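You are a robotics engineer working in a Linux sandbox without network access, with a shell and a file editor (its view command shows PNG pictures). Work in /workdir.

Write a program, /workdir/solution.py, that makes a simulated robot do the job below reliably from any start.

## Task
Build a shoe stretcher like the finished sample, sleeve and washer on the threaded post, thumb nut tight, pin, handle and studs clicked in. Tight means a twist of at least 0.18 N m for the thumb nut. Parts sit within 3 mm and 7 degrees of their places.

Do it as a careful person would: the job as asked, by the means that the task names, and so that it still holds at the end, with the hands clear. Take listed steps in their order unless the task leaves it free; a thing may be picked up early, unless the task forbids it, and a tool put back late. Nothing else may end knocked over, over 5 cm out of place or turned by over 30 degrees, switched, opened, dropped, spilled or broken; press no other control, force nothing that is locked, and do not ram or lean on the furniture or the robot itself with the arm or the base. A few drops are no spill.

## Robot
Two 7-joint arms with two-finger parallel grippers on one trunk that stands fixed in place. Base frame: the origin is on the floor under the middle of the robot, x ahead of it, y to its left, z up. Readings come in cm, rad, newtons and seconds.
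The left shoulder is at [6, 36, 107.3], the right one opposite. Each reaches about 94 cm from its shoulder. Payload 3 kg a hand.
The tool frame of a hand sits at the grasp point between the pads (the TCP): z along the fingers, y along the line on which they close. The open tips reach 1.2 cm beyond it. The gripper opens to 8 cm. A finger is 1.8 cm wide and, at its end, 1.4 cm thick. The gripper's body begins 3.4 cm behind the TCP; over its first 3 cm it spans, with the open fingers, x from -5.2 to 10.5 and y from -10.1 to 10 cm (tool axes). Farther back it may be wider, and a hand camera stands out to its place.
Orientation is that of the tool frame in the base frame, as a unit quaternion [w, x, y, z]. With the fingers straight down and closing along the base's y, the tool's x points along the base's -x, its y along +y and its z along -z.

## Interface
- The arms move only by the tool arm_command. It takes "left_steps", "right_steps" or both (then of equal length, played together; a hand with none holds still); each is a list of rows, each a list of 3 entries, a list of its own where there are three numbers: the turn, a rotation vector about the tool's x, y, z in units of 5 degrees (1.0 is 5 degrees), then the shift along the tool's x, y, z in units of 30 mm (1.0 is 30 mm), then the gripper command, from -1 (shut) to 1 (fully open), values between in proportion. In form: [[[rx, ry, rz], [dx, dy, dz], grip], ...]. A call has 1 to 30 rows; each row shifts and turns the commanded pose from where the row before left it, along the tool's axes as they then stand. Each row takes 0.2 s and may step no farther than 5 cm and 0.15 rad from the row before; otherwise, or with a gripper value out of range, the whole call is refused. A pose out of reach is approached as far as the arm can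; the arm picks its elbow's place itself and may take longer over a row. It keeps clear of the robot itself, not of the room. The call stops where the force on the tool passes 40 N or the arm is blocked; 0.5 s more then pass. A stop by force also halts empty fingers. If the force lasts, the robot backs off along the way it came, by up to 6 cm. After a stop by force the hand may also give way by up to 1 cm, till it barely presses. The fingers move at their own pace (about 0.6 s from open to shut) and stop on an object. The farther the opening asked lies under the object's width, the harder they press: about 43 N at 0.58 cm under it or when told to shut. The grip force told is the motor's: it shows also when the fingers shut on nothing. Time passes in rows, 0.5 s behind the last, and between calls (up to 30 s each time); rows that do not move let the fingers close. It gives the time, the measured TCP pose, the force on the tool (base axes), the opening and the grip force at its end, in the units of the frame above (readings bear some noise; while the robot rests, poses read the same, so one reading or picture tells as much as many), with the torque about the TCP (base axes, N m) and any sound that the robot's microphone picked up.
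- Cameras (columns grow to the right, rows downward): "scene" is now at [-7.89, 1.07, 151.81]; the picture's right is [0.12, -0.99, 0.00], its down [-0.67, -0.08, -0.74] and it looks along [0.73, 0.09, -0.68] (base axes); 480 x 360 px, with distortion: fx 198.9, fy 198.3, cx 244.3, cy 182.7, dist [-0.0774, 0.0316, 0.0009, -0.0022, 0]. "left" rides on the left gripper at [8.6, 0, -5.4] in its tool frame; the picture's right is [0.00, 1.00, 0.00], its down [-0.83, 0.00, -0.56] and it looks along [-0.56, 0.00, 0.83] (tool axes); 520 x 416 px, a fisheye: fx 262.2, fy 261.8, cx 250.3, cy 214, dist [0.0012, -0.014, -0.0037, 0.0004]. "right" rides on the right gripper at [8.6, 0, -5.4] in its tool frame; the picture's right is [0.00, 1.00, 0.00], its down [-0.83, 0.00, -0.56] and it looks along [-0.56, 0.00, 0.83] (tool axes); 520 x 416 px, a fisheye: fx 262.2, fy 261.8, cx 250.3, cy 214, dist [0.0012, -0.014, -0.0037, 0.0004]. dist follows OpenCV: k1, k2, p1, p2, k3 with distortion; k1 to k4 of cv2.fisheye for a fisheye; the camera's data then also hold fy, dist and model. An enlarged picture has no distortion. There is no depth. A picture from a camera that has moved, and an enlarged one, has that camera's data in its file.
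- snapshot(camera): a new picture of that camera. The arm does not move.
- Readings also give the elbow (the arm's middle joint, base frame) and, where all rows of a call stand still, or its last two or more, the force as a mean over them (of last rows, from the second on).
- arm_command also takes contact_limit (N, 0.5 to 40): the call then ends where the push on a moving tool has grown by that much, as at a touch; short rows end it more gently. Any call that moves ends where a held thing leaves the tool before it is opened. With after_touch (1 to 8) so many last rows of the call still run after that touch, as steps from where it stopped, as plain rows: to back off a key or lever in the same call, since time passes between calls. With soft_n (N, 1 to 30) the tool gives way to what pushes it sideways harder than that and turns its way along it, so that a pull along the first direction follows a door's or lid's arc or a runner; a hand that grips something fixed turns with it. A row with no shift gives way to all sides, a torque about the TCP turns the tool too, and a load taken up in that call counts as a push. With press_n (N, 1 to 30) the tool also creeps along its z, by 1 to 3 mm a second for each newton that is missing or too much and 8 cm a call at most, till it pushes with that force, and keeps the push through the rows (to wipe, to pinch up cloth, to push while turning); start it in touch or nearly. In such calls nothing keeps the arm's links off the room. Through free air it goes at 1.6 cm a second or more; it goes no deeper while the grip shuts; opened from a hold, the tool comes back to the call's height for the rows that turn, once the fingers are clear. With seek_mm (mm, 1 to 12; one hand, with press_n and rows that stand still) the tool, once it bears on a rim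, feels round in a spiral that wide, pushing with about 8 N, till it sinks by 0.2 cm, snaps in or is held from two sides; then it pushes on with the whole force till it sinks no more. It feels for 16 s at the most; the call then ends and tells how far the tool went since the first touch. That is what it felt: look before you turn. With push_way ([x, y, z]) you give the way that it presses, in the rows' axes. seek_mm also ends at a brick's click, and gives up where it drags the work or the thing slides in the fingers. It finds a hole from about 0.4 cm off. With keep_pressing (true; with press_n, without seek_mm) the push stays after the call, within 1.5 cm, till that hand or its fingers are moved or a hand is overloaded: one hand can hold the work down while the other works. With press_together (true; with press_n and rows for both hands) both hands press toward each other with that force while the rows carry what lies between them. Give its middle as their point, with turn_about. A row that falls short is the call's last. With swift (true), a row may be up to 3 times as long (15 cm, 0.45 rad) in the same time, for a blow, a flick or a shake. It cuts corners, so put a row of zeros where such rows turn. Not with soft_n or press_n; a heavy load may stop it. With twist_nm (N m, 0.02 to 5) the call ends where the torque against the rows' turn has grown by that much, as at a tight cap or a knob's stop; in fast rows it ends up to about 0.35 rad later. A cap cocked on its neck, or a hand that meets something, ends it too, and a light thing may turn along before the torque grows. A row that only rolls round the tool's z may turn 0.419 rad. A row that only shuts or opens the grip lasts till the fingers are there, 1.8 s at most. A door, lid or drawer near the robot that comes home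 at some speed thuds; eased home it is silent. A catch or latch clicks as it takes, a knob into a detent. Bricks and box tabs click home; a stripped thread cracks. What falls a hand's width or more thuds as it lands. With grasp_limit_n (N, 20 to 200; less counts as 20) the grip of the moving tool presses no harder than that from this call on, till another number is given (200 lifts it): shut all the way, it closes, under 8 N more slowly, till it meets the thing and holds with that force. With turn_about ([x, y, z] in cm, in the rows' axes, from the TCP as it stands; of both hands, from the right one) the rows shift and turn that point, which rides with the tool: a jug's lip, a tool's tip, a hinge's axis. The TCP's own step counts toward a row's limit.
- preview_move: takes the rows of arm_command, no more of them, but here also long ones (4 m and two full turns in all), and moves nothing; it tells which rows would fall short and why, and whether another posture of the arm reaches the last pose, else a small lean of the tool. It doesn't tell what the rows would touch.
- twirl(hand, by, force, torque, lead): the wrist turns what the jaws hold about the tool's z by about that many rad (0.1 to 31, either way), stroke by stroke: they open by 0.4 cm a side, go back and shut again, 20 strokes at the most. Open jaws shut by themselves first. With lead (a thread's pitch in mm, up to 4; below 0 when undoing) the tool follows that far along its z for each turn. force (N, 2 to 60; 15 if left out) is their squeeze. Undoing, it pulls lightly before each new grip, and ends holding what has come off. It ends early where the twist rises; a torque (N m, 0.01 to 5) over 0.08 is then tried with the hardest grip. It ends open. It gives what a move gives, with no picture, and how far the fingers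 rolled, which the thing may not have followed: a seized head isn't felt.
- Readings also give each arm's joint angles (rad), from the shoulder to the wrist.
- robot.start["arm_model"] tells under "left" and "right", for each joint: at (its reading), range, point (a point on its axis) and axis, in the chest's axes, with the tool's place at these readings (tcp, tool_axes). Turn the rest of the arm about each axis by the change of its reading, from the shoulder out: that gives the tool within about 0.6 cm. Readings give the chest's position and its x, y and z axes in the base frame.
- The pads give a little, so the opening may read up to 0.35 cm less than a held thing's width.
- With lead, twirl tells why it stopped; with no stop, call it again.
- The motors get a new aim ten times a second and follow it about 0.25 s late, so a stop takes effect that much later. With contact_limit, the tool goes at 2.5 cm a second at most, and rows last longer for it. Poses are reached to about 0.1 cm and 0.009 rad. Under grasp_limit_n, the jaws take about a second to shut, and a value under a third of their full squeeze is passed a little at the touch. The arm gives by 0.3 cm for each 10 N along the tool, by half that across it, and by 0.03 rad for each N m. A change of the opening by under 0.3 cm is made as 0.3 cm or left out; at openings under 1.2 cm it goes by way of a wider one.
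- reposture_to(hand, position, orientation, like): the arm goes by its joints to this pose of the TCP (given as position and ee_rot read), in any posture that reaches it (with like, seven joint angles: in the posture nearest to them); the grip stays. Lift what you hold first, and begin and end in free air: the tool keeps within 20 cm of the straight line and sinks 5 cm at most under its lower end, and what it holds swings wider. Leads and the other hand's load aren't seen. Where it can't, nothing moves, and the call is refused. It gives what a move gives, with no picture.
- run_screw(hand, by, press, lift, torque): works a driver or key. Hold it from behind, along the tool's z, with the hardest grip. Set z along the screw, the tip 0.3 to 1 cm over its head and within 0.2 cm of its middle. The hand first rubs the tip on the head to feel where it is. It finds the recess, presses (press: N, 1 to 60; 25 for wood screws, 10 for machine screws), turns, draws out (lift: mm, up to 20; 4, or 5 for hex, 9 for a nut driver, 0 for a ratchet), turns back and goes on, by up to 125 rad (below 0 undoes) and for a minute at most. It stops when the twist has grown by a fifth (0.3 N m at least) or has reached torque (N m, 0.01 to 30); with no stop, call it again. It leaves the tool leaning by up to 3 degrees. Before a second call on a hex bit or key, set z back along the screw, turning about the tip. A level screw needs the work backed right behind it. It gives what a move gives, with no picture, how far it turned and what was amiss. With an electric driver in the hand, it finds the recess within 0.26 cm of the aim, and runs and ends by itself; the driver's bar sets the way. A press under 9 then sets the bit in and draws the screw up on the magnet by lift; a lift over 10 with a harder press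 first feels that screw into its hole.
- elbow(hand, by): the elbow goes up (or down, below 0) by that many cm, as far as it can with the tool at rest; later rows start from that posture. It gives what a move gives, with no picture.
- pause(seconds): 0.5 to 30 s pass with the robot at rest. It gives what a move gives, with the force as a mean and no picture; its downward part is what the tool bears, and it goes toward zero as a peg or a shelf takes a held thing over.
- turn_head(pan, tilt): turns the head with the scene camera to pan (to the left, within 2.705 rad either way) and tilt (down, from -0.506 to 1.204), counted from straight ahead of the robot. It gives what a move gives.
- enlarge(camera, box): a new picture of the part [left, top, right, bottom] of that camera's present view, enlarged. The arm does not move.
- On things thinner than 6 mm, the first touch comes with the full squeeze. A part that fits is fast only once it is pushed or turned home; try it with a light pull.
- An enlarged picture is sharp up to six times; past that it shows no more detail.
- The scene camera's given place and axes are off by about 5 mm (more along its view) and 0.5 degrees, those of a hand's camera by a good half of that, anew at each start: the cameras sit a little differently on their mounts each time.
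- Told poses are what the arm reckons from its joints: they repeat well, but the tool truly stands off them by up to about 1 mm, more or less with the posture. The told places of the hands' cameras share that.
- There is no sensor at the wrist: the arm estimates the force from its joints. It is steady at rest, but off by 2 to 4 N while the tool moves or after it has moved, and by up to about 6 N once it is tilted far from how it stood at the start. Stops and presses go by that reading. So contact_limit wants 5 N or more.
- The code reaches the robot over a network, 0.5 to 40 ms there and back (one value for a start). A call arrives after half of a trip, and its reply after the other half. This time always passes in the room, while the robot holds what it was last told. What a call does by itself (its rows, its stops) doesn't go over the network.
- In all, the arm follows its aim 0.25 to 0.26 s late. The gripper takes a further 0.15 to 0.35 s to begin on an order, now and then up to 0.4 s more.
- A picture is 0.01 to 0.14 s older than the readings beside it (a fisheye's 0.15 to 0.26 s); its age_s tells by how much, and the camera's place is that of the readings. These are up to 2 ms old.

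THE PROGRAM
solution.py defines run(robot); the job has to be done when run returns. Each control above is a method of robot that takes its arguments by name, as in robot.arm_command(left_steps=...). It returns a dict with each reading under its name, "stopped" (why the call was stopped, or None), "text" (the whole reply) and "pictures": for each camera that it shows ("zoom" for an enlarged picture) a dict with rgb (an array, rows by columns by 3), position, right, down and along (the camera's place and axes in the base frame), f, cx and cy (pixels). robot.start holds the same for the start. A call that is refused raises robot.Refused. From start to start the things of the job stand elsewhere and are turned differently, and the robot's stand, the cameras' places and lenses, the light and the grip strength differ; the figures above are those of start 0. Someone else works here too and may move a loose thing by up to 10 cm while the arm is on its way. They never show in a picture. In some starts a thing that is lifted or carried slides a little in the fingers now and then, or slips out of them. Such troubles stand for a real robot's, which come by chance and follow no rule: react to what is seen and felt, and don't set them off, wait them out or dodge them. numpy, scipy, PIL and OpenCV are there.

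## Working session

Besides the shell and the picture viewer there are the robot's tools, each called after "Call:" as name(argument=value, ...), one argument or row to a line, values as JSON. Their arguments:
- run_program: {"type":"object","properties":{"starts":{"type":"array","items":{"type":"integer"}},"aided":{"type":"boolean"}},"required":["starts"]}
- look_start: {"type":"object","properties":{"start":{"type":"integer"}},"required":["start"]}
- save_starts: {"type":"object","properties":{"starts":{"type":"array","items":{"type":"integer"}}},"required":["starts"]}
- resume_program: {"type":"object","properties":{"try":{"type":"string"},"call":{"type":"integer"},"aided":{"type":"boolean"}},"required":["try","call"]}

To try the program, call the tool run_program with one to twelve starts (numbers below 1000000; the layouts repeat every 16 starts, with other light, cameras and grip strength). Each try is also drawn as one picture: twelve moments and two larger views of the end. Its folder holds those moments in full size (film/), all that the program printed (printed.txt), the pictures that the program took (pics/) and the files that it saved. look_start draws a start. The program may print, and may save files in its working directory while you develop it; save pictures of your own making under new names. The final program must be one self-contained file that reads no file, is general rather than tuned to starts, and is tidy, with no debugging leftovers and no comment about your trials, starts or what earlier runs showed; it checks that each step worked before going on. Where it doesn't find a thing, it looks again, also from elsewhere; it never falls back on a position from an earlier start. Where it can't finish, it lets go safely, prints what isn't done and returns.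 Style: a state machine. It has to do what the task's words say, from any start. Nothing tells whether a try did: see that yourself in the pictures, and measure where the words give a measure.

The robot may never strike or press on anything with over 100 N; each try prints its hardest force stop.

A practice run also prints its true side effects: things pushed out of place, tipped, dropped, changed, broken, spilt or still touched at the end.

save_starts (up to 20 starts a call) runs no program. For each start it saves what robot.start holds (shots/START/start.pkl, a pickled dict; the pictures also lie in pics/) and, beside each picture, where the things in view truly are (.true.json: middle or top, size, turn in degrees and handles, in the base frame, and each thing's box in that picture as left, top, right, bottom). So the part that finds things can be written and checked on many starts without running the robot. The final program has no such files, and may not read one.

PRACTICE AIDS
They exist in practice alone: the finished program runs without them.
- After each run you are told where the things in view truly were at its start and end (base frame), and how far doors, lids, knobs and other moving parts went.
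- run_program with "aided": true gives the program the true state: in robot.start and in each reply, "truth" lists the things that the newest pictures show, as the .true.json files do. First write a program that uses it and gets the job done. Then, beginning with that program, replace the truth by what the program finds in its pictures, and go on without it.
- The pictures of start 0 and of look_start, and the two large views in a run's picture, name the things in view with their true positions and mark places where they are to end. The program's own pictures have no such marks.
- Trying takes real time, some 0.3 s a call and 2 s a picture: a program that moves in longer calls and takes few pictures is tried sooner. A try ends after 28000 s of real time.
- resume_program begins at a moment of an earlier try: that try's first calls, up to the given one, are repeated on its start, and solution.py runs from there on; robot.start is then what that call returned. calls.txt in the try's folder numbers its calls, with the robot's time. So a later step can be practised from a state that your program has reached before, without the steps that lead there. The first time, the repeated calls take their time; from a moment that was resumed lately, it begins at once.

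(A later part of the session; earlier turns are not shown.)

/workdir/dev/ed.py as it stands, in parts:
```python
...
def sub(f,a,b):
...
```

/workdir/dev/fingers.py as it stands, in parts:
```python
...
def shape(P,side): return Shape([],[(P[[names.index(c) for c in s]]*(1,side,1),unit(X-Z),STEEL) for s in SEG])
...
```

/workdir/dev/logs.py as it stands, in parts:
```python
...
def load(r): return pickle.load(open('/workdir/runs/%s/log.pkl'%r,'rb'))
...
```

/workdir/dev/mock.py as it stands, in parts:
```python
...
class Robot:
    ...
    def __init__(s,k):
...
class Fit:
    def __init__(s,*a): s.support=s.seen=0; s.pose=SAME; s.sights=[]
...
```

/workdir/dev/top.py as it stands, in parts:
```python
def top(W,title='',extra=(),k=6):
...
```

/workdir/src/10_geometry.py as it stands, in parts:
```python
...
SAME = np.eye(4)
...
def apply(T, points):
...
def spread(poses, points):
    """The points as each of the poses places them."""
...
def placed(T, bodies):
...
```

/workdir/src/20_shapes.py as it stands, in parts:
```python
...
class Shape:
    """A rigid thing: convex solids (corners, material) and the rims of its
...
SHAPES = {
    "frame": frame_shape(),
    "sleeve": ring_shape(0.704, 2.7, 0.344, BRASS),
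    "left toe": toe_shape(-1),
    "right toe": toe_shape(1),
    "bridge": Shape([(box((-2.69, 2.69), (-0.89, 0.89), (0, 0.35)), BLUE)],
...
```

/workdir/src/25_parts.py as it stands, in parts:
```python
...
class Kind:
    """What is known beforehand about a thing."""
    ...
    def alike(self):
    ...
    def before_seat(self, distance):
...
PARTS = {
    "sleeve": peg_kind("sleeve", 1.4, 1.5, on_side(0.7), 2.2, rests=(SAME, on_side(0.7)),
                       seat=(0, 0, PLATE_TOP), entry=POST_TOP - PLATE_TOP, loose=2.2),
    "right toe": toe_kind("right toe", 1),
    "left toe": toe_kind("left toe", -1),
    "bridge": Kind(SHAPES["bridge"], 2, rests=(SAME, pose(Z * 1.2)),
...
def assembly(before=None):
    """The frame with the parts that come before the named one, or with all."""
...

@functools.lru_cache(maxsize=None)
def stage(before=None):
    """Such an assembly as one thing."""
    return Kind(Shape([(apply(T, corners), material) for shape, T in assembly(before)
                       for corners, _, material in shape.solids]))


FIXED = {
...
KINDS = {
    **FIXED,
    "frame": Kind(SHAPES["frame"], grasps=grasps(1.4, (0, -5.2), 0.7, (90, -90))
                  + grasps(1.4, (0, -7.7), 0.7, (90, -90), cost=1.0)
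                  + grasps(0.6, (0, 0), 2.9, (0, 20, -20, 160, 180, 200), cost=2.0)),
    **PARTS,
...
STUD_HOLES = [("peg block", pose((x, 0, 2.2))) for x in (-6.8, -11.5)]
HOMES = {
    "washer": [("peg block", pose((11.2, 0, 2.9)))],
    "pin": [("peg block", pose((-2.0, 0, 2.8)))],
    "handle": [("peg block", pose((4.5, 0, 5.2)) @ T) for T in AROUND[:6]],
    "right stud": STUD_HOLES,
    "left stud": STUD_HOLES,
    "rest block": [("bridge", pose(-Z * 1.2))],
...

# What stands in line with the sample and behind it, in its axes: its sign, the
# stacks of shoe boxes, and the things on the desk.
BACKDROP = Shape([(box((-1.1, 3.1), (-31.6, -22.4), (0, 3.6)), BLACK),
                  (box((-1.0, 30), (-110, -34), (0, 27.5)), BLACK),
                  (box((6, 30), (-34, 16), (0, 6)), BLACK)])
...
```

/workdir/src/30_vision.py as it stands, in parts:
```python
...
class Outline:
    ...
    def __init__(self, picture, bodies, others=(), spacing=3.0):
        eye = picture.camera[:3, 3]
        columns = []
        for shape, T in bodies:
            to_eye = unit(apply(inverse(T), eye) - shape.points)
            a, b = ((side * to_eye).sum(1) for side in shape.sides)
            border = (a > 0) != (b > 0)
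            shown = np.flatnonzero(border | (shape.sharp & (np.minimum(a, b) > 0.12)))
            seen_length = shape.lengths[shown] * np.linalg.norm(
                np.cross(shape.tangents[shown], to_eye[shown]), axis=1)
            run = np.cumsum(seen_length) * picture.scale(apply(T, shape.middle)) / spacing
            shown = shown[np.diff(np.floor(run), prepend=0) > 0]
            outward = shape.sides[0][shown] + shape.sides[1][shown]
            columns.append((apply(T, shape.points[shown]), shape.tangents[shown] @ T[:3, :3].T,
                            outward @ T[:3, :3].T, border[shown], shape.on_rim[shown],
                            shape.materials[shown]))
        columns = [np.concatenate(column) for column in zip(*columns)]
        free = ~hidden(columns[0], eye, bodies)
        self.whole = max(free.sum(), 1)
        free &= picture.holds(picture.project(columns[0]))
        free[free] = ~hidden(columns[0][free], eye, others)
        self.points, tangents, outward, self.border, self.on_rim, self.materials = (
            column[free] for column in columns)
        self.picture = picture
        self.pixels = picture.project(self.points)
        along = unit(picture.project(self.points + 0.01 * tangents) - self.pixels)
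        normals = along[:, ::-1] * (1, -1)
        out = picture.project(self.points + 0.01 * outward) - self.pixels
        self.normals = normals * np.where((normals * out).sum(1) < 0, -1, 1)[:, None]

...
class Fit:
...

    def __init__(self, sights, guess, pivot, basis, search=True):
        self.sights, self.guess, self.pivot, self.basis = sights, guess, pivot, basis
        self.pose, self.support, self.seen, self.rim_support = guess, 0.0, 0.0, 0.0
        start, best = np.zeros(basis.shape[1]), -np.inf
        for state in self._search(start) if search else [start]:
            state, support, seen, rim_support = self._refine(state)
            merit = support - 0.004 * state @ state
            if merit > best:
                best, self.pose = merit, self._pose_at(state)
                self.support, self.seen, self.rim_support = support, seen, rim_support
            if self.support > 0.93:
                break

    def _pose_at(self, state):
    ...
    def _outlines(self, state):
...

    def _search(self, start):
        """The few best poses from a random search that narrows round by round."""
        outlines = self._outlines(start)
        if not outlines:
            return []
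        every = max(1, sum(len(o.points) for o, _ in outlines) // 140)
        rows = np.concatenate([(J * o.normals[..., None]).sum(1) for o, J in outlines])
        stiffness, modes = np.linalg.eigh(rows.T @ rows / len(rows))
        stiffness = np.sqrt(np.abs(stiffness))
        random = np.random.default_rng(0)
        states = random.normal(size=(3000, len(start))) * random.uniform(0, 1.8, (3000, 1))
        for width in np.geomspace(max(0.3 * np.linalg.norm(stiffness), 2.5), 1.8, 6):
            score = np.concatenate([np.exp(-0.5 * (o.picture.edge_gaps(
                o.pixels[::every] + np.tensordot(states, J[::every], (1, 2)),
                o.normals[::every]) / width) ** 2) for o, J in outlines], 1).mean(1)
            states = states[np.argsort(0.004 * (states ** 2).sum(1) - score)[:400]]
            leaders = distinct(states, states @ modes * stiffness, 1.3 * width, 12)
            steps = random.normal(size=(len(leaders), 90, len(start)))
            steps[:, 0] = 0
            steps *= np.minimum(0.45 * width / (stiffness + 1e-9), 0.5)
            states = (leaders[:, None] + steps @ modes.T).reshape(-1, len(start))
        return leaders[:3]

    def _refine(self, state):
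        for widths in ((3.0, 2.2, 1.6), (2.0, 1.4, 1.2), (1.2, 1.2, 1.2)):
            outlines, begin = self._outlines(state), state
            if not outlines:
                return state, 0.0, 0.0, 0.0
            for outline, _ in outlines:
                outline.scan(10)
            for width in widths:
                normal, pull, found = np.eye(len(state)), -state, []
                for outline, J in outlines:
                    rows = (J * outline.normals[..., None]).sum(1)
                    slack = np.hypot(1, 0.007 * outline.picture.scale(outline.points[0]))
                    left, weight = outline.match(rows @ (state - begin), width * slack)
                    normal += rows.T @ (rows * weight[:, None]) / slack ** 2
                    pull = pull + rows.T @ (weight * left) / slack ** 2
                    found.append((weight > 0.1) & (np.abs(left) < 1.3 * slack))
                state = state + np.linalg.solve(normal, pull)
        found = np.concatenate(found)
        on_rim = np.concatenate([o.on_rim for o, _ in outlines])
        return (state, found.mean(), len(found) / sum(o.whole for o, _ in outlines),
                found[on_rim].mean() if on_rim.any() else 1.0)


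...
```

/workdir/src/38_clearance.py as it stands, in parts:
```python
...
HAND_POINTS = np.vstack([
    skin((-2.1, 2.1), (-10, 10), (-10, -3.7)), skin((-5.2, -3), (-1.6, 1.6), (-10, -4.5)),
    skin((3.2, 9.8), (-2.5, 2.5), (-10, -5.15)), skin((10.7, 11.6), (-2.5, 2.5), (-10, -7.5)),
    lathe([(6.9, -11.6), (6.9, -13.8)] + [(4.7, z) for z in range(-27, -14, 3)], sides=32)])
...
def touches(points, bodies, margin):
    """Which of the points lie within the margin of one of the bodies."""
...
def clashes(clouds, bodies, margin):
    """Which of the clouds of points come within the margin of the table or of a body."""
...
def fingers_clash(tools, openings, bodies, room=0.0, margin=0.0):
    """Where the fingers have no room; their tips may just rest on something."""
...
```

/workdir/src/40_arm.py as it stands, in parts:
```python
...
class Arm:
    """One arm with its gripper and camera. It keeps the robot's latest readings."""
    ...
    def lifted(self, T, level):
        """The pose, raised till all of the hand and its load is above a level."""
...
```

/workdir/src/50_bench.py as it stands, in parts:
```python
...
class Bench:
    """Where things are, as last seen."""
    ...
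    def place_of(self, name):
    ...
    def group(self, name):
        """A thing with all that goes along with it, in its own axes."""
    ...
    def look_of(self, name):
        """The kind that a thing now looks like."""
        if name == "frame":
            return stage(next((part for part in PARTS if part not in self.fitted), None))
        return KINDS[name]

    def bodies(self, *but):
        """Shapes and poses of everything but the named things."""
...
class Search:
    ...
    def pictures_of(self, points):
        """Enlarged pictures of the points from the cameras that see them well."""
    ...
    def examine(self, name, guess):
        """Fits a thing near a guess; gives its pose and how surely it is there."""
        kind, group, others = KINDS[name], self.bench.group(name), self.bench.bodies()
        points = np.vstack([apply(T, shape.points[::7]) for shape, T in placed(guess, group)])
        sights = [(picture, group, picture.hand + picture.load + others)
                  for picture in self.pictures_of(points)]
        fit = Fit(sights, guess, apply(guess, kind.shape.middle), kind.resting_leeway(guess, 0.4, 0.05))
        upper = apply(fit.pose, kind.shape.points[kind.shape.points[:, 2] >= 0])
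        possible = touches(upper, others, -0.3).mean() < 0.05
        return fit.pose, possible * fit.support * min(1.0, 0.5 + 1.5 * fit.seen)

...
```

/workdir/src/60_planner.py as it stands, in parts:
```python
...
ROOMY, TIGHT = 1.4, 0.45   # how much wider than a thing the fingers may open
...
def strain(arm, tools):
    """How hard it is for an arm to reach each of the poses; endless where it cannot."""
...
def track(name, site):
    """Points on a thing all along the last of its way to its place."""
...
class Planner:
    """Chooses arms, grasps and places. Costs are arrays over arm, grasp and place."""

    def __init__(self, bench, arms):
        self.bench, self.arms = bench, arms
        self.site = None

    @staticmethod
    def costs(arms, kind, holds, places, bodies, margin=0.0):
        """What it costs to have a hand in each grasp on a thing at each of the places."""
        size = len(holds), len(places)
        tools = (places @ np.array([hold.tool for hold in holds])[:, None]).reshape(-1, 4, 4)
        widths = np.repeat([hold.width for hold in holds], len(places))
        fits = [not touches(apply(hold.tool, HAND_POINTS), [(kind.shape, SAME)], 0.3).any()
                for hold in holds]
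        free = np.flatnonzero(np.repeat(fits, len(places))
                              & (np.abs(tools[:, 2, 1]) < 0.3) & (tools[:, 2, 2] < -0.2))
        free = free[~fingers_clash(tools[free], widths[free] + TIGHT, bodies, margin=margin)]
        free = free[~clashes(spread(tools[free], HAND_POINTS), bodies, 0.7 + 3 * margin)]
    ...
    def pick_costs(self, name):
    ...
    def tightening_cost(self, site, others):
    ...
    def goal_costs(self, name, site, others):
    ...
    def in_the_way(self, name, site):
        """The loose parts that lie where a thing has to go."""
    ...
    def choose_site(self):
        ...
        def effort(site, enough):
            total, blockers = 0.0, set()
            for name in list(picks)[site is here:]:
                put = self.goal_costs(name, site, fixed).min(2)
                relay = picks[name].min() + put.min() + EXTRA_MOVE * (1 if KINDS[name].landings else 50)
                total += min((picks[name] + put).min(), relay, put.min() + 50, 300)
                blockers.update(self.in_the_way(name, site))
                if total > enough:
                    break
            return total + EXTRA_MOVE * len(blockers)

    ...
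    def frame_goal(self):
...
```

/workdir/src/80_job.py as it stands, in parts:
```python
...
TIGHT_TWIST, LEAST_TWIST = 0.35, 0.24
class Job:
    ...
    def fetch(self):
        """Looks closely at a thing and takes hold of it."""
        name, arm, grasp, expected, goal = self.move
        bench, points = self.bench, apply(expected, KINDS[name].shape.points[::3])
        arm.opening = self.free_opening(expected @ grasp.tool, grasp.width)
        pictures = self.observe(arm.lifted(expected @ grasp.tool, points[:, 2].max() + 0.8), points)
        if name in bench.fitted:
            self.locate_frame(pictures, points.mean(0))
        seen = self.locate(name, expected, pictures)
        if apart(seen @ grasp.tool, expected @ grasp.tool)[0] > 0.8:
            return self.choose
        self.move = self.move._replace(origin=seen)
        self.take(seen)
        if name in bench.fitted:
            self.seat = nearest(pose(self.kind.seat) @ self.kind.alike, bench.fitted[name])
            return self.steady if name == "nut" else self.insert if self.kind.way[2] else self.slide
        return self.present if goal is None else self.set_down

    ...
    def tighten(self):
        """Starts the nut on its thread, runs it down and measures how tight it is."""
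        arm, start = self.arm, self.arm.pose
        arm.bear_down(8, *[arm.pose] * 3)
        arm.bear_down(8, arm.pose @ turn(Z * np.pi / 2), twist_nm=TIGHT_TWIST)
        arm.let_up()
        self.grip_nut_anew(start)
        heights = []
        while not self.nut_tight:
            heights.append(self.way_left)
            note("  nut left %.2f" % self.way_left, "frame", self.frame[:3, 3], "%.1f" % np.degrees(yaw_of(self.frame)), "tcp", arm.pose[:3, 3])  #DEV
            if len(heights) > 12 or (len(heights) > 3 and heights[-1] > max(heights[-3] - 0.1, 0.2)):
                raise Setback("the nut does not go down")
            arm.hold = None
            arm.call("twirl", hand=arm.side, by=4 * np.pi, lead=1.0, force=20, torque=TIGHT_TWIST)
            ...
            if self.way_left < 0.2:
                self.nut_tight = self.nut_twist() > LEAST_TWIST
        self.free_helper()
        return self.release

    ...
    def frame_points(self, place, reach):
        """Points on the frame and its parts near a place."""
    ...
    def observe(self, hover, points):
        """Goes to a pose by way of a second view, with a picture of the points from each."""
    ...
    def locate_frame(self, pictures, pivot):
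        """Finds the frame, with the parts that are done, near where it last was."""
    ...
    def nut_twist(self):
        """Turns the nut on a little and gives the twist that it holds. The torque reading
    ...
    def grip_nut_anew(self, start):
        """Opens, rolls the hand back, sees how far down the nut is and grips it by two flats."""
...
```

View /workdir/pics/m.png

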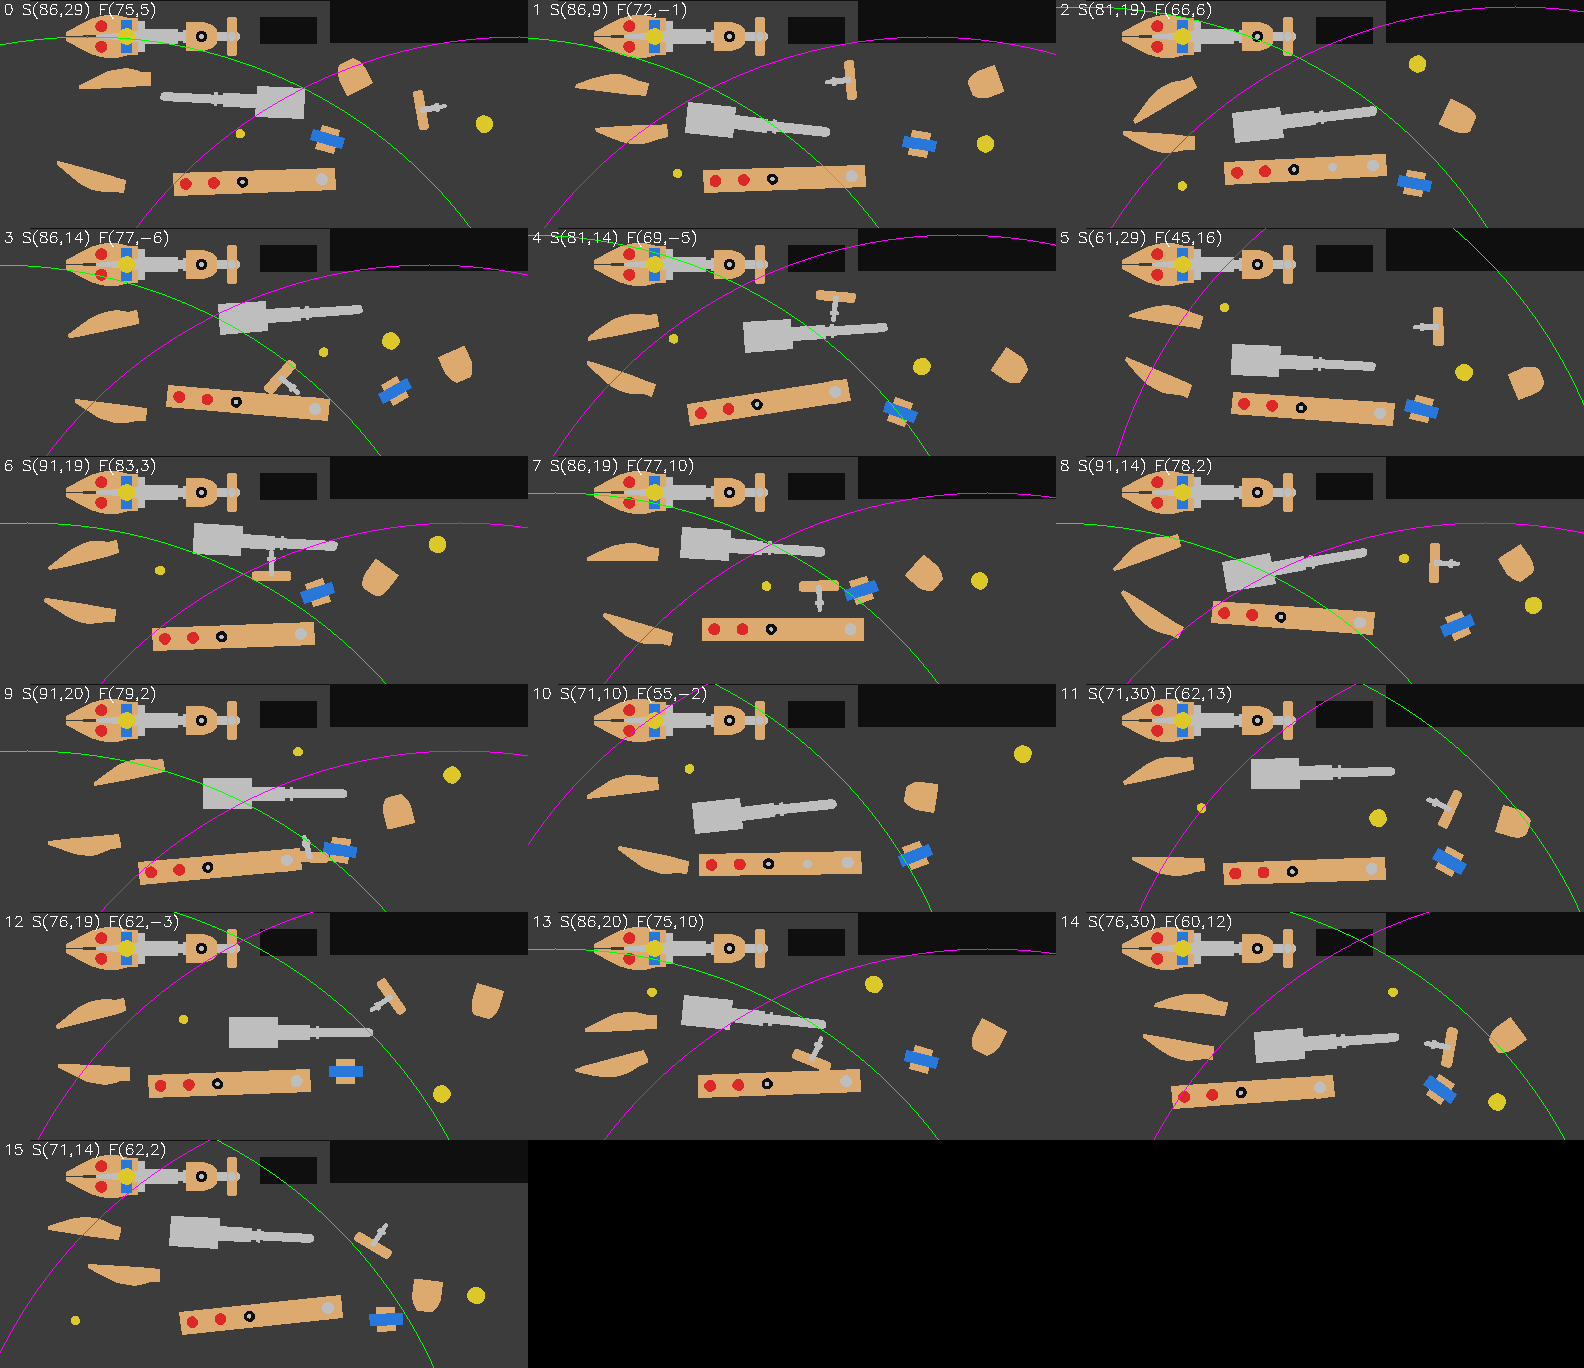

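```bash
cd /workdir && cat > /tmp/e.py <<'E'
exec(open('/workdir/dev/ed.py').read())
# degenerate fits
sub(V,'''        self.pose, self.support, self.seen, self.rim_support = guess, 0.0, 0.0, 0.0
        start, best = np.zeros(basis.shape[1]), -np.inf
        for state in self._search(start) if search else [start]:
            state, support, seen, rim_support = self._refine(state)
            merit = support - 0.004 * state @ state
            if merit > best:
                best, self.pose = merit, self._pose_at(state)
                self.support, self.seen, self.rim_support = support, seen, rim_support
''','''        self.pose, self.support, self.seen = guess, 0.0, 0.0
        outlines, best = self._outlines(np.zeros(6)), -np.inf
        self.fewest = 0.7 * sum(len(outline.points) for outline, _ in outlines)
        for state in self._search(outlines) if outlines else ():
            state, support, seen = self._refine(state)
            merit = support - 0.004 * state @ state
            if merit > best:
                best, self.pose, self.support, self.seen = merit, self._pose_at(state), support, seen
''')
sub(V,"def __init__(self, sights, guess, pivot, basis, search=True):","def __init__(self, sights, guess, pivot, basis):")
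sub(V,'''    def _search(self, start):
        """The few best poses from a random search that narrows round by round."""
        outlines = self._outlines(start)
        if not outlines:
            return []
''','''    @staticmethod
    def _search(outlines):
        """The few best poses from a random search that narrows round by round."""
''')
sub(V,"size=(3000, len(start))","size=(3000, 6)")
sub(V,"size=(len(leaders), 90, len(start))","size=(len(leaders), 90, 6)")
sub(V,"return state, 0.0, 0.0, 0.0","return state, 0.0, 0.0")
sub(V,'''        on_rim = np.concatenate([o.on_rim for o, _ in outlines])
        return (state, found.mean(), len(found) / sum(o.whole for o, _ in outlines),
                found[on_rim].mean() if on_rim.any() else 1.0)
''','''        return (state, found.sum() / max(len(found), self.fewest),
                len(found) / sum(outline.whole for outline, _ in outlines))
''')
sub(V,'''                            outward @ T[:3, :3].T, border[shown], shape.on_rim[shown],
                            shape.materials[shown]))''','''                            outward @ T[:3, :3].T))''')
sub(V,'''        self.points, tangents, outward, self.border, self.on_rim, self.materials = (
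            column[free] for column in columns)''','''        self.points, tangents, outward = (column[free] for column in columns)''')
# stocked block
sub(PT,'''@functools.lru_cache(maxsize=None)
def stage(before=None):
    """Such an assembly as one thing."""
    return Kind(Shape([(apply(T, corners), material) for shape, T in assembly(before)
                       for corners, _, material in shape.solids]))
''','''def joined(bodies):
    """Several bodies as one thing."""
    return Kind(Shape([(apply(T, corners), material) for shape, T in bodies
                       for corners, _, material in shape.solids]))


@functools.lru_cache(maxsize=None)
def stage(before=None):
    return joined(assembly(before))
''')
sub(PT,'''# What stands in line with the sample''','''
@functools.lru_cache(maxsize=None)
def stocked_block(*names):
    return joined([(SHAPES["peg block"], SAME)] + [(PARTS[name].shape, HOMES[name][0][1]) for name in names])


# What stands in line with the sample''')
sub(PT,'"left stud": STUD_HOLES,','"left stud": STUD_HOLES[::-1],')
sub(B,'''        return KINDS[name]

    def bodies''','''        if name == "peg block":
            return stocked_block(*(part for part in ("washer", "pin", "right stud", "left stud")
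                                   if part not in self.fitted))
        return KINDS[name]

    def bodies''')
sub(B,'''        kind, group, others = KINDS[name], self.bench.group(name), self.bench.bodies()
        points = np.vstack([apply(T, shape.points[::7]) for shape, T in placed(guess, group)])
        sights = [(picture, group, picture.hand + picture.load + others)
                  for picture in self.pictures_of(points)]''','''        kind, look, others = KINDS[name], self.bench.look_of(name).shape, self.bench.bodies()
        sights = [(picture, [(look, SAME)], picture.hand + picture.load + others)
                  for picture in self.pictures_of(apply(guess, look.points[::7]))]''')
sub(J,'''        pictures = self.observe(arm.lifted(expected @ grasp.tool, points[:, 2].max() + 0.8), points)
        if name in bench.fitted:
            self.locate_frame(pictures, points.mean(0))
''','''        hover = arm.lifted(expected @ grasp.tool, points[:, 2].max() + 0.8)
        pictures = self.observe(hover, self.frame_points(expected, 5.0) if name in bench.fitted else points)
        if name in bench.fitted:
            self.locate_frame(pictures, points.mean(0))
''')
sub(J,'''                self.nut_tight = self.nut_twist() > LEAST_TWIST
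''','''                self.nut_tight = self.nut_twist() > LEAST_TWIST
                self.grip_nut_anew(start)
''')
sub(PL,'''            total, blockers = 0.0, set()
''','''            total = 0.0 if "heel" in bench.fitted else min(self.tightening_cost(site, fixed), 300)
            blockers = set()
''')
E
python3 /tmp/e.py; grep -n "rim_support\|\.border\|\.on_rim\|\.materials" src/*.py; (python3 dev/mock.py -q 0 1 2 3 4 5 6 7 > /tmp/m1 & python3 dev/mock.py -q 8 9 10 11 12 13 14 15 > /tmp/m2; wait); cat /tmp/m1 /tmp/m2
```

```text
src/20_shapes.py:67:        self.lengths, self.materials = (length / count)[edge], material[edge]
src/20_shapes.py:68:        self.owners, self.on_rim = owner[edge], owner[edge] < 0
src/20_shapes.py:69:        self.sharp = self.on_rim | ((side_a * side_b).sum(1)[edge] < 0.62)
0 ok 352s cpu 20 {'FINGER bridge'} site here 22.7 heel:R10>66,-12(5.2) handl:R28>71,-18(6.8)
1 ok 319s cpu 19 {'FINGER bridge', 'reach right handle', 'reach right right stud'} site here 14.4 handl:R13>75,-40(6.5)
2 TODO ['nut'] 118s cpu 23 {'FINGER bridge'} site here 56.9 site here 52.7 !!there is no way to put the nut on
3 ok 350s cpu 29 {'FINGER bridge', 'reach right handle', 'reach right right stud'} site here 323.0 frame:R1>72,3(0.7) handl:R15>72,-28(9.8)
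4 ok 342s cpu 27 {'FINGER bridge', 'reach right handle', 'reach right right stud'} site here 319.8 frame:R0>64,2(0.2) handl:R9>64,-31(9.3)
5 ok 329s cpu 18 {'FINGER bridge', 'reach right handle', 'reach right right stud'} site here 23.2 handl:L13>45,-13(7.8)
6 TODO ['sleeve'] 10s cpu 26  site here 1220.1 !!there is no way to put the sleeve on
7 ok 334s cpu 17 {'reach right handle', 'reach right right stud'} site here 15.0 handl:L16>67,23(7.7)
8 ok 338s cpu 16 {'HAND handle', 'reach right handle', 'reach right right stud'} site here 15.2 handl:R16>78,-28(6.2)
9 ok 366s cpu 16 {'HAND right stud', 'reach right handle', 'reach right right stud', 'FINGER bridge', 'HAND handle'} site here 29.9 handl:L20>68,23(10.5)
10 TODO ['heel'] 298s cpu 43 {'FINGER bridge'} site here 9.7 heel:R0>61,-39(1.0) heel:R0>61,-39(0.2)
11 ok 338s cpu 26 {'FINGER bridge', 'reach right handle', 'reach right right stud'} site here 317.2 nut:R0>62,-20(0.9) frame:L7>57,14(0.5) handl:R7>59,-17(8.0)
12 TODO ['handle'] 207s cpu 15 {'FINGER bridge'} site here 16.3 site here 51.4 !!there is no way to put the handle on
13 TODO ['heel'] 171s cpu 26  site here 65.4 site here 58.2 !!there is no way to put the heel on
14 ok 315s cpu 16 {'FINGER bridge'} site here 21.4 handl:L16>62,32(8.2)
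15 ok 333s cpu 29 {'FINGER bridge', 'reach right handle', 'reach right right stud'} site here 315.2 frame:L42>60,7(2.1) handl:R7>58,-27(6.8)
```

```bash
cd /workdir && cat > dev/stuck.py <<'E'
"""stuck.py k [name]: why the planner is stuck"""
exec(open('/workdir/dev/core.py').read())
def note(*a): pass
def show(*a): pass
exec(open('/workdir/dev/worlds.py').read()); exec(open('/workdir/dev/top.py').read())
np.set_printoptions(precision=1)
def stuck(k):
    st=pickle.load(open('/workdir/shots/%d/start.pkl'%(k%16),'rb')); arms=[Arm(None,s,st) for s in('left','right')]
    b=Bench(); p=Planner(b,arms); b.lying,b.fitted,b.extent,p.site,todo=pickle.load(open('/tmp/stuck%d.pkl'%k,'rb')); return b,p,todo
def why(b,p,name,place,own=()):
    kind=KINDS[name]; named=[(n,[(KINDS[n].shape,T)]) for n,T in b.lying.items() if n!=name]+[('backdrop',[(BACKDROP,b.lying['sample'])]),('own',list(own))]; out={}
    for i,g in enumerate(kind.grasps):
        t=(place@g.tool)[None]; r=[]
        if touches(apply(g.tool,HAND_POINTS),[(kind.shape,SAME)],.3).any(): r=['self']
        elif abs(t[0,2,1])>=.3 or t[0,2,2]>=-.2: r=['dir']
        elif fingers_clash(t,np.array([g.width+TIGHT]),[]) or clashes(spread(t,HAND_POINTS),[],.7): r=['table']
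        else:
            r=['F:'+n for n,B in named if fingers_clash(t,np.array([g.width+TIGHT]),B)]+['H:'+n for n,B in named if clashes(spread(t,HAND_POINTS),B,.7)]
            r=r or ['ok '+''.join(a.side[0] for a in p.arms if np.isfinite(strain(a,t)[0]))]
        out.setdefault(','.join(r),[]).append(i)
    return out
if __name__=='__main__' and len(sys.argv)>1:
    b,p,todo=stuck(int(sys.argv[1])); n=sys.argv[2] if len(sys.argv)>2 else todo[0]; kind=KINDS[n]; site=p.frame_goal()
    print(sys.argv[1],n,b.place_of(n)[:3,3],'site',site[:2,3],'blockers',p.in_the_way(n,site))
    print(' pick ok',[np.flatnonzero(np.isfinite(c)).tolist() for c in p.pick_costs(n).min(2)],'put ok',[np.flatnonzero(np.isfinite(c)).tolist() for c in p.goal_costs(n,site,b.bodies(n,'frame')).min(2)])
    for T in kind.alike[::max(1,kind.turns//4)]: print(' pick',why(b,p,n,b.place_of(n)@T))
    if kind.seat:
        for d in(0,kind.entry+1): print(' seat',d,why(b,p,n,site@kind.before_seat(d),placed(site,assembly(n))))
        print(' track',[m for m,T in b.lying.items() if m not in(n,'frame') and touches(track(n,site),[(KINDS[m].shape,T)],.4).any()],touches(track(n,site),[(BACKDROP,b.lying['sample'])],.4).any())
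E
for k in 2 "6 frame" 12 13; do python3 dev/stuck.py $k; done
```

```text
2 nut [ 76.4 -19.7  76. ] site [66.4  5.9] blockers []
 pick ok [[], []] put ok [[0, 1, 2, 3, 4, 5, 6], [0, 1, 2, 3, 4, 5, 6]]
 pick {'H:backdrop': [0, 1, 4], 'H:heel,H:backdrop': [2, 3], 'H:heel': [5], 'F:backdrop,H:backdrop': [6]}
 pick {'F:backdrop,H:backdrop': [0, 1, 2, 4, 6], 'F:backdrop,H:heel,H:backdrop': [3, 5]}
 pick {'H:backdrop': [0, 1, 2, 3, 4, 5, 6]}
 pick {'F:backdrop,H:backdrop': [0, 1, 2, 3, 5], 'F:backdrop,H:heel,H:backdrop': [4, 6]}
 seat 0 {'ok lr': [0, 1, 2, 3], 'ok l': [4, 5, 6]}
 seat 2.13 {'ok lr': [0, 1, 2, 3, 5], 'ok l': [4, 6]}
 track [] False
6 frame [83.1  3.3 76. ] site [71.7 24.2] blockers ['left toe']
 pick ok [[30, 31, 33, 37, 38, 40, 44, 45, 47, 50, 53, 57, 60, 62, 64, 67, 69], [33, 38, 40, 55, 60, 62, 67]] put ok [[0, 1, 2, 7, 8, 9, 11, 14, 15, 16, 21, 22, 23, 25, 28, 29, 30, 32, 35, 36, 37, 38, 39, 40, 42, 43, 44, 46, 49, 50, 51, 52, 54, 56, 57, 58, 59, 60, 61, 62, 63, 64, 65, 66, 67, 68, 69], [69]]
 pick {'ok ': [0, 2, 3, 7, 8, 11, 15, 16, 22, 23, 24, 28, 29, 35, 36, 39, 42, 43, 49, 51, 56, 58, 63, 65, 66], 'H:sample': [1, 9, 10, 12, 32, 34, 41, 46, 48, 52, 59], 'self': [4, 5, 6, 13, 18, 19, 20, 26, 27], 'F:handle': [14, 17, 21, 25], 'ok l': [30, 31, 37, 44, 45, 47, 50, 53, 57, 64, 69], 'ok lr': [33, 38, 40, 60, 62, 67], 'H:sample,H:backdrop': [54, 61, 68], 'ok r': [55]}
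12 handle [ 67.9 -24.7  76.8] site [62.  -2.6] blockers []
 pick ok [[], []] put ok [[0, 1, 2, 3, 4, 5, 6, 8], [0, 1, 2, 3, 4, 5, 6, 8]]
 pick {'dir': [0, 1, 2, 3, 4, 5, 6, 19, 20, 21, 22, 23, 24, 31, 32, 33, 34, 35, 36], 'H:backdrop': [7, 8, 9, 10, 11, 12, 15, 16, 17, 25, 26, 27, 28, 29, 30], 'ok r': [13], 'ok ': [14, 18]}
 pick {'dir': [0, 1, 2, 3, 4, 5, 6, 7, 8, 9, 10, 11, 12, 13, 14, 15, 16, 17, 18, 19, 20, 21, 22, 23, 24, 25, 26, 27, 28, 29, 30, 31, 32, 33, 34, 35, 36]}
 seat 0 {'ok lr': [0, 2, 5], 'ok r': [1], 'ok l': [3], 'H:backdrop': [4, 6], 'dir': [7, 9, 10, 11, 13, 14, 15, 16, 17, 18, 19, 20, 21, 22, 23, 24, 25, 26, 27, 28, 29, 30, 31, 32, 33, 34, 35, 36], 'H:frame,H:own': [8], 'table': [12]}
 seat 2.2 {'ok lr': [0, 2, 5], 'ok r': [1], 'ok l': [3], 'H:backdrop': [4, 6], 'dir': [7, 9, 10, 11, 13, 14, 15, 16, 17, 18, 19, 20, 21, 22, 23, 24, 25, 26, 27, 28, 29, 30, 31, 32, 33, 34, 35, 36], 'H:own': [8], 'H:frame,H:own': [12]}
 track [] False
13 heel [ 71.  -35.9  76. ] site [75.2  9.8] blockers ['handle']
 pick ok [[], [0, 1, 2, 3, 5, 7, 8, 11, 13, 14, 15, 18, 20, 21, 22, 23, 24, 25, 26]] put ok [[], []]
 pick {'ok r': [0, 1, 2, 3, 5, 7, 8, 11, 13, 14, 15, 18, 20, 21, 22, 23, 24, 25, 26], 'H:backdrop': [4, 6, 9, 10, 12, 27], 'ok ': [16, 17, 19]}
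 seat 0 {'ok lr': [0, 1, 7, 8, 14, 16, 17, 21, 22, 25, 27], 'ok r': [2, 3, 5, 11], 'H:sample': [4], 'H:sample,H:frame,H:own': [6, 12], 'H:own': [9], 'H:frame,H:own': [10, 13], 'ok ': [15, 18, 20, 23, 24], 'H:pin': [19], 'H:backdrop': [26]}
 seat 9.899999999999999 {'ok r': [0, 2, 3, 5, 7, 8, 11, 13, 14, 15], 'ok lr': [1, 4, 16, 17, 22, 25], 'H:frame,H:own': [6, 12], 'ok l': [9, 10], 'H:backdrop': [18, 20, 21, 23, 24, 26], 'H:peg block': [19, 27]}
 track ['handle'] False
```

```bash
cd /workdir && python3 dev/stuck.py 13 handle | head -3; python3 dev/stuck.py 6 "left toe" | head -2;  python3 dev/mock.py -v 6 | head -14;  python3 dev/stuck.py 10 heel 2>&1| tail -7; python3 dev/mock.py 8 9 10
```

```text
13 handle [67.3 -6.6 76.8] site [75.2  9.8] blockers []
 pick ok [[], []] put ok [[0, 1, 2, 3, 4, 5, 6], [0, 1, 2, 3, 4, 5, 6, 8]]
 pick {'dir': [0, 1, 2, 3, 4, 5, 6, 19, 20, 21, 22, 23, 24, 31, 32, 33, 34, 35, 36], 'F:peg block': [7, 8, 9, 10, 11, 12, 13, 16, 25, 28, 29, 30], 'F:peg block,H:pin': [14, 18], 'F:peg block,H:peg block': [15, 17, 27], 'F:peg block,H:frame': [26]}
6 left toe [72.6 23.1 76. ] site [71.7 24.2] blockers []
 pick ok [[0, 1, 2, 3, 4, 5, 6, 7, 8, 9, 10, 11, 13, 14, 15, 16, 17, 18, 19], []] put ok [[14, 15, 16, 17, 18, 19], []]
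site here 1220.1
site [72.7 16.2] 8 46.6
site [71.7 24.2] 8 43.0
site [77.7  8.2] 8 53.3
site [78.7  2.2] 8 321.3
site [80.7 -1.8] 8 321.4
site [73.7 10.2] 180 327.0
site [73.7  2.2] 180 48.5
site [76.7 14.2] 8 48.8
site [80.7  6.2] 0 321.1
site [82.7  2.2] 8 315.4
site here 1220.1
site [72.7 16.2] 8 46.6
site [71.7 24.2] 8 43.0
  File "/workdir/dev/stuck.py", line 23, in <module>
    b,p,todo=stuck(int(sys.argv[1])); n=sys.argv[2] if len(sys.argv)>2 else todo[0]; kind=KINDS[n]; site=p.frame_goal()
             ~~~~~^^^^^^^^^^^^^^^^^^
  File "/workdir/dev/stuck.py", line 9, in stuck
    b=Bench(); p=Planner(b,arms); b.lying,b.fitted,b.extent,p.site,todo=pickle.load(open('/tmp/stuck%d.pkl'%k,'rb')); return b,p,todo
                                                                                    ~~~~^^^^^^^^^^^^^^^^^^^^^^^^^^^
FileNotFoundError: [Errno 2] No such file or directory: '/tmp/stuck10.pkl'
8 ok 338s cpu 14 {'reach right handle', 'HAND handle', 'reach right right stud'} site here 15.2 sleev:R1(0.8) Rtoe:L0(0.5) Ltoe:L14(2.7) bridg:R4(1.7) washe:R1(0.8) nut:R1(0.7) nut:L0(0.0) heel:R14(1.6) pin:R0(0.0) handl:R16>78,-28(6.2) handl:R8(6.1) handl:R0(0.2) Rstud:L0(0.4) Lstud:L0(0.6)
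9 ok 366s cpu 16 {'HAND handle', 'reach right handle', 'HAND right stud', 'reach right right stud', 'FINGER bridge'} site here 29.9 sleev:R4(1.4) Rtoe:L8(1.9) Ltoe:L14(2.8) handl:L20>68,23(10.5) bridg:L1(1.6) washe:L1(1.0) nut:R4(1.7) nut:L0(0.0) heel:R0(0.8) pin:R0(0.1) handl:R8(7.1) handl:R0(0.2) Rstud:L1(1.1) Lstud:L0(0.5)
10 TODO ['heel'] 298s cpu 30 {'FINGER bridge'} site here 9.7 sleev:R0(0.1) Rtoe:L0(0.5) Ltoe:L14(2.9) bridg:R1(1.1) washe:R1(0.7) nut:R6(1.7) nut:L0(0.0) heel:R0>61,-39(1.0) heel:R0>61,-39(0.2)
```

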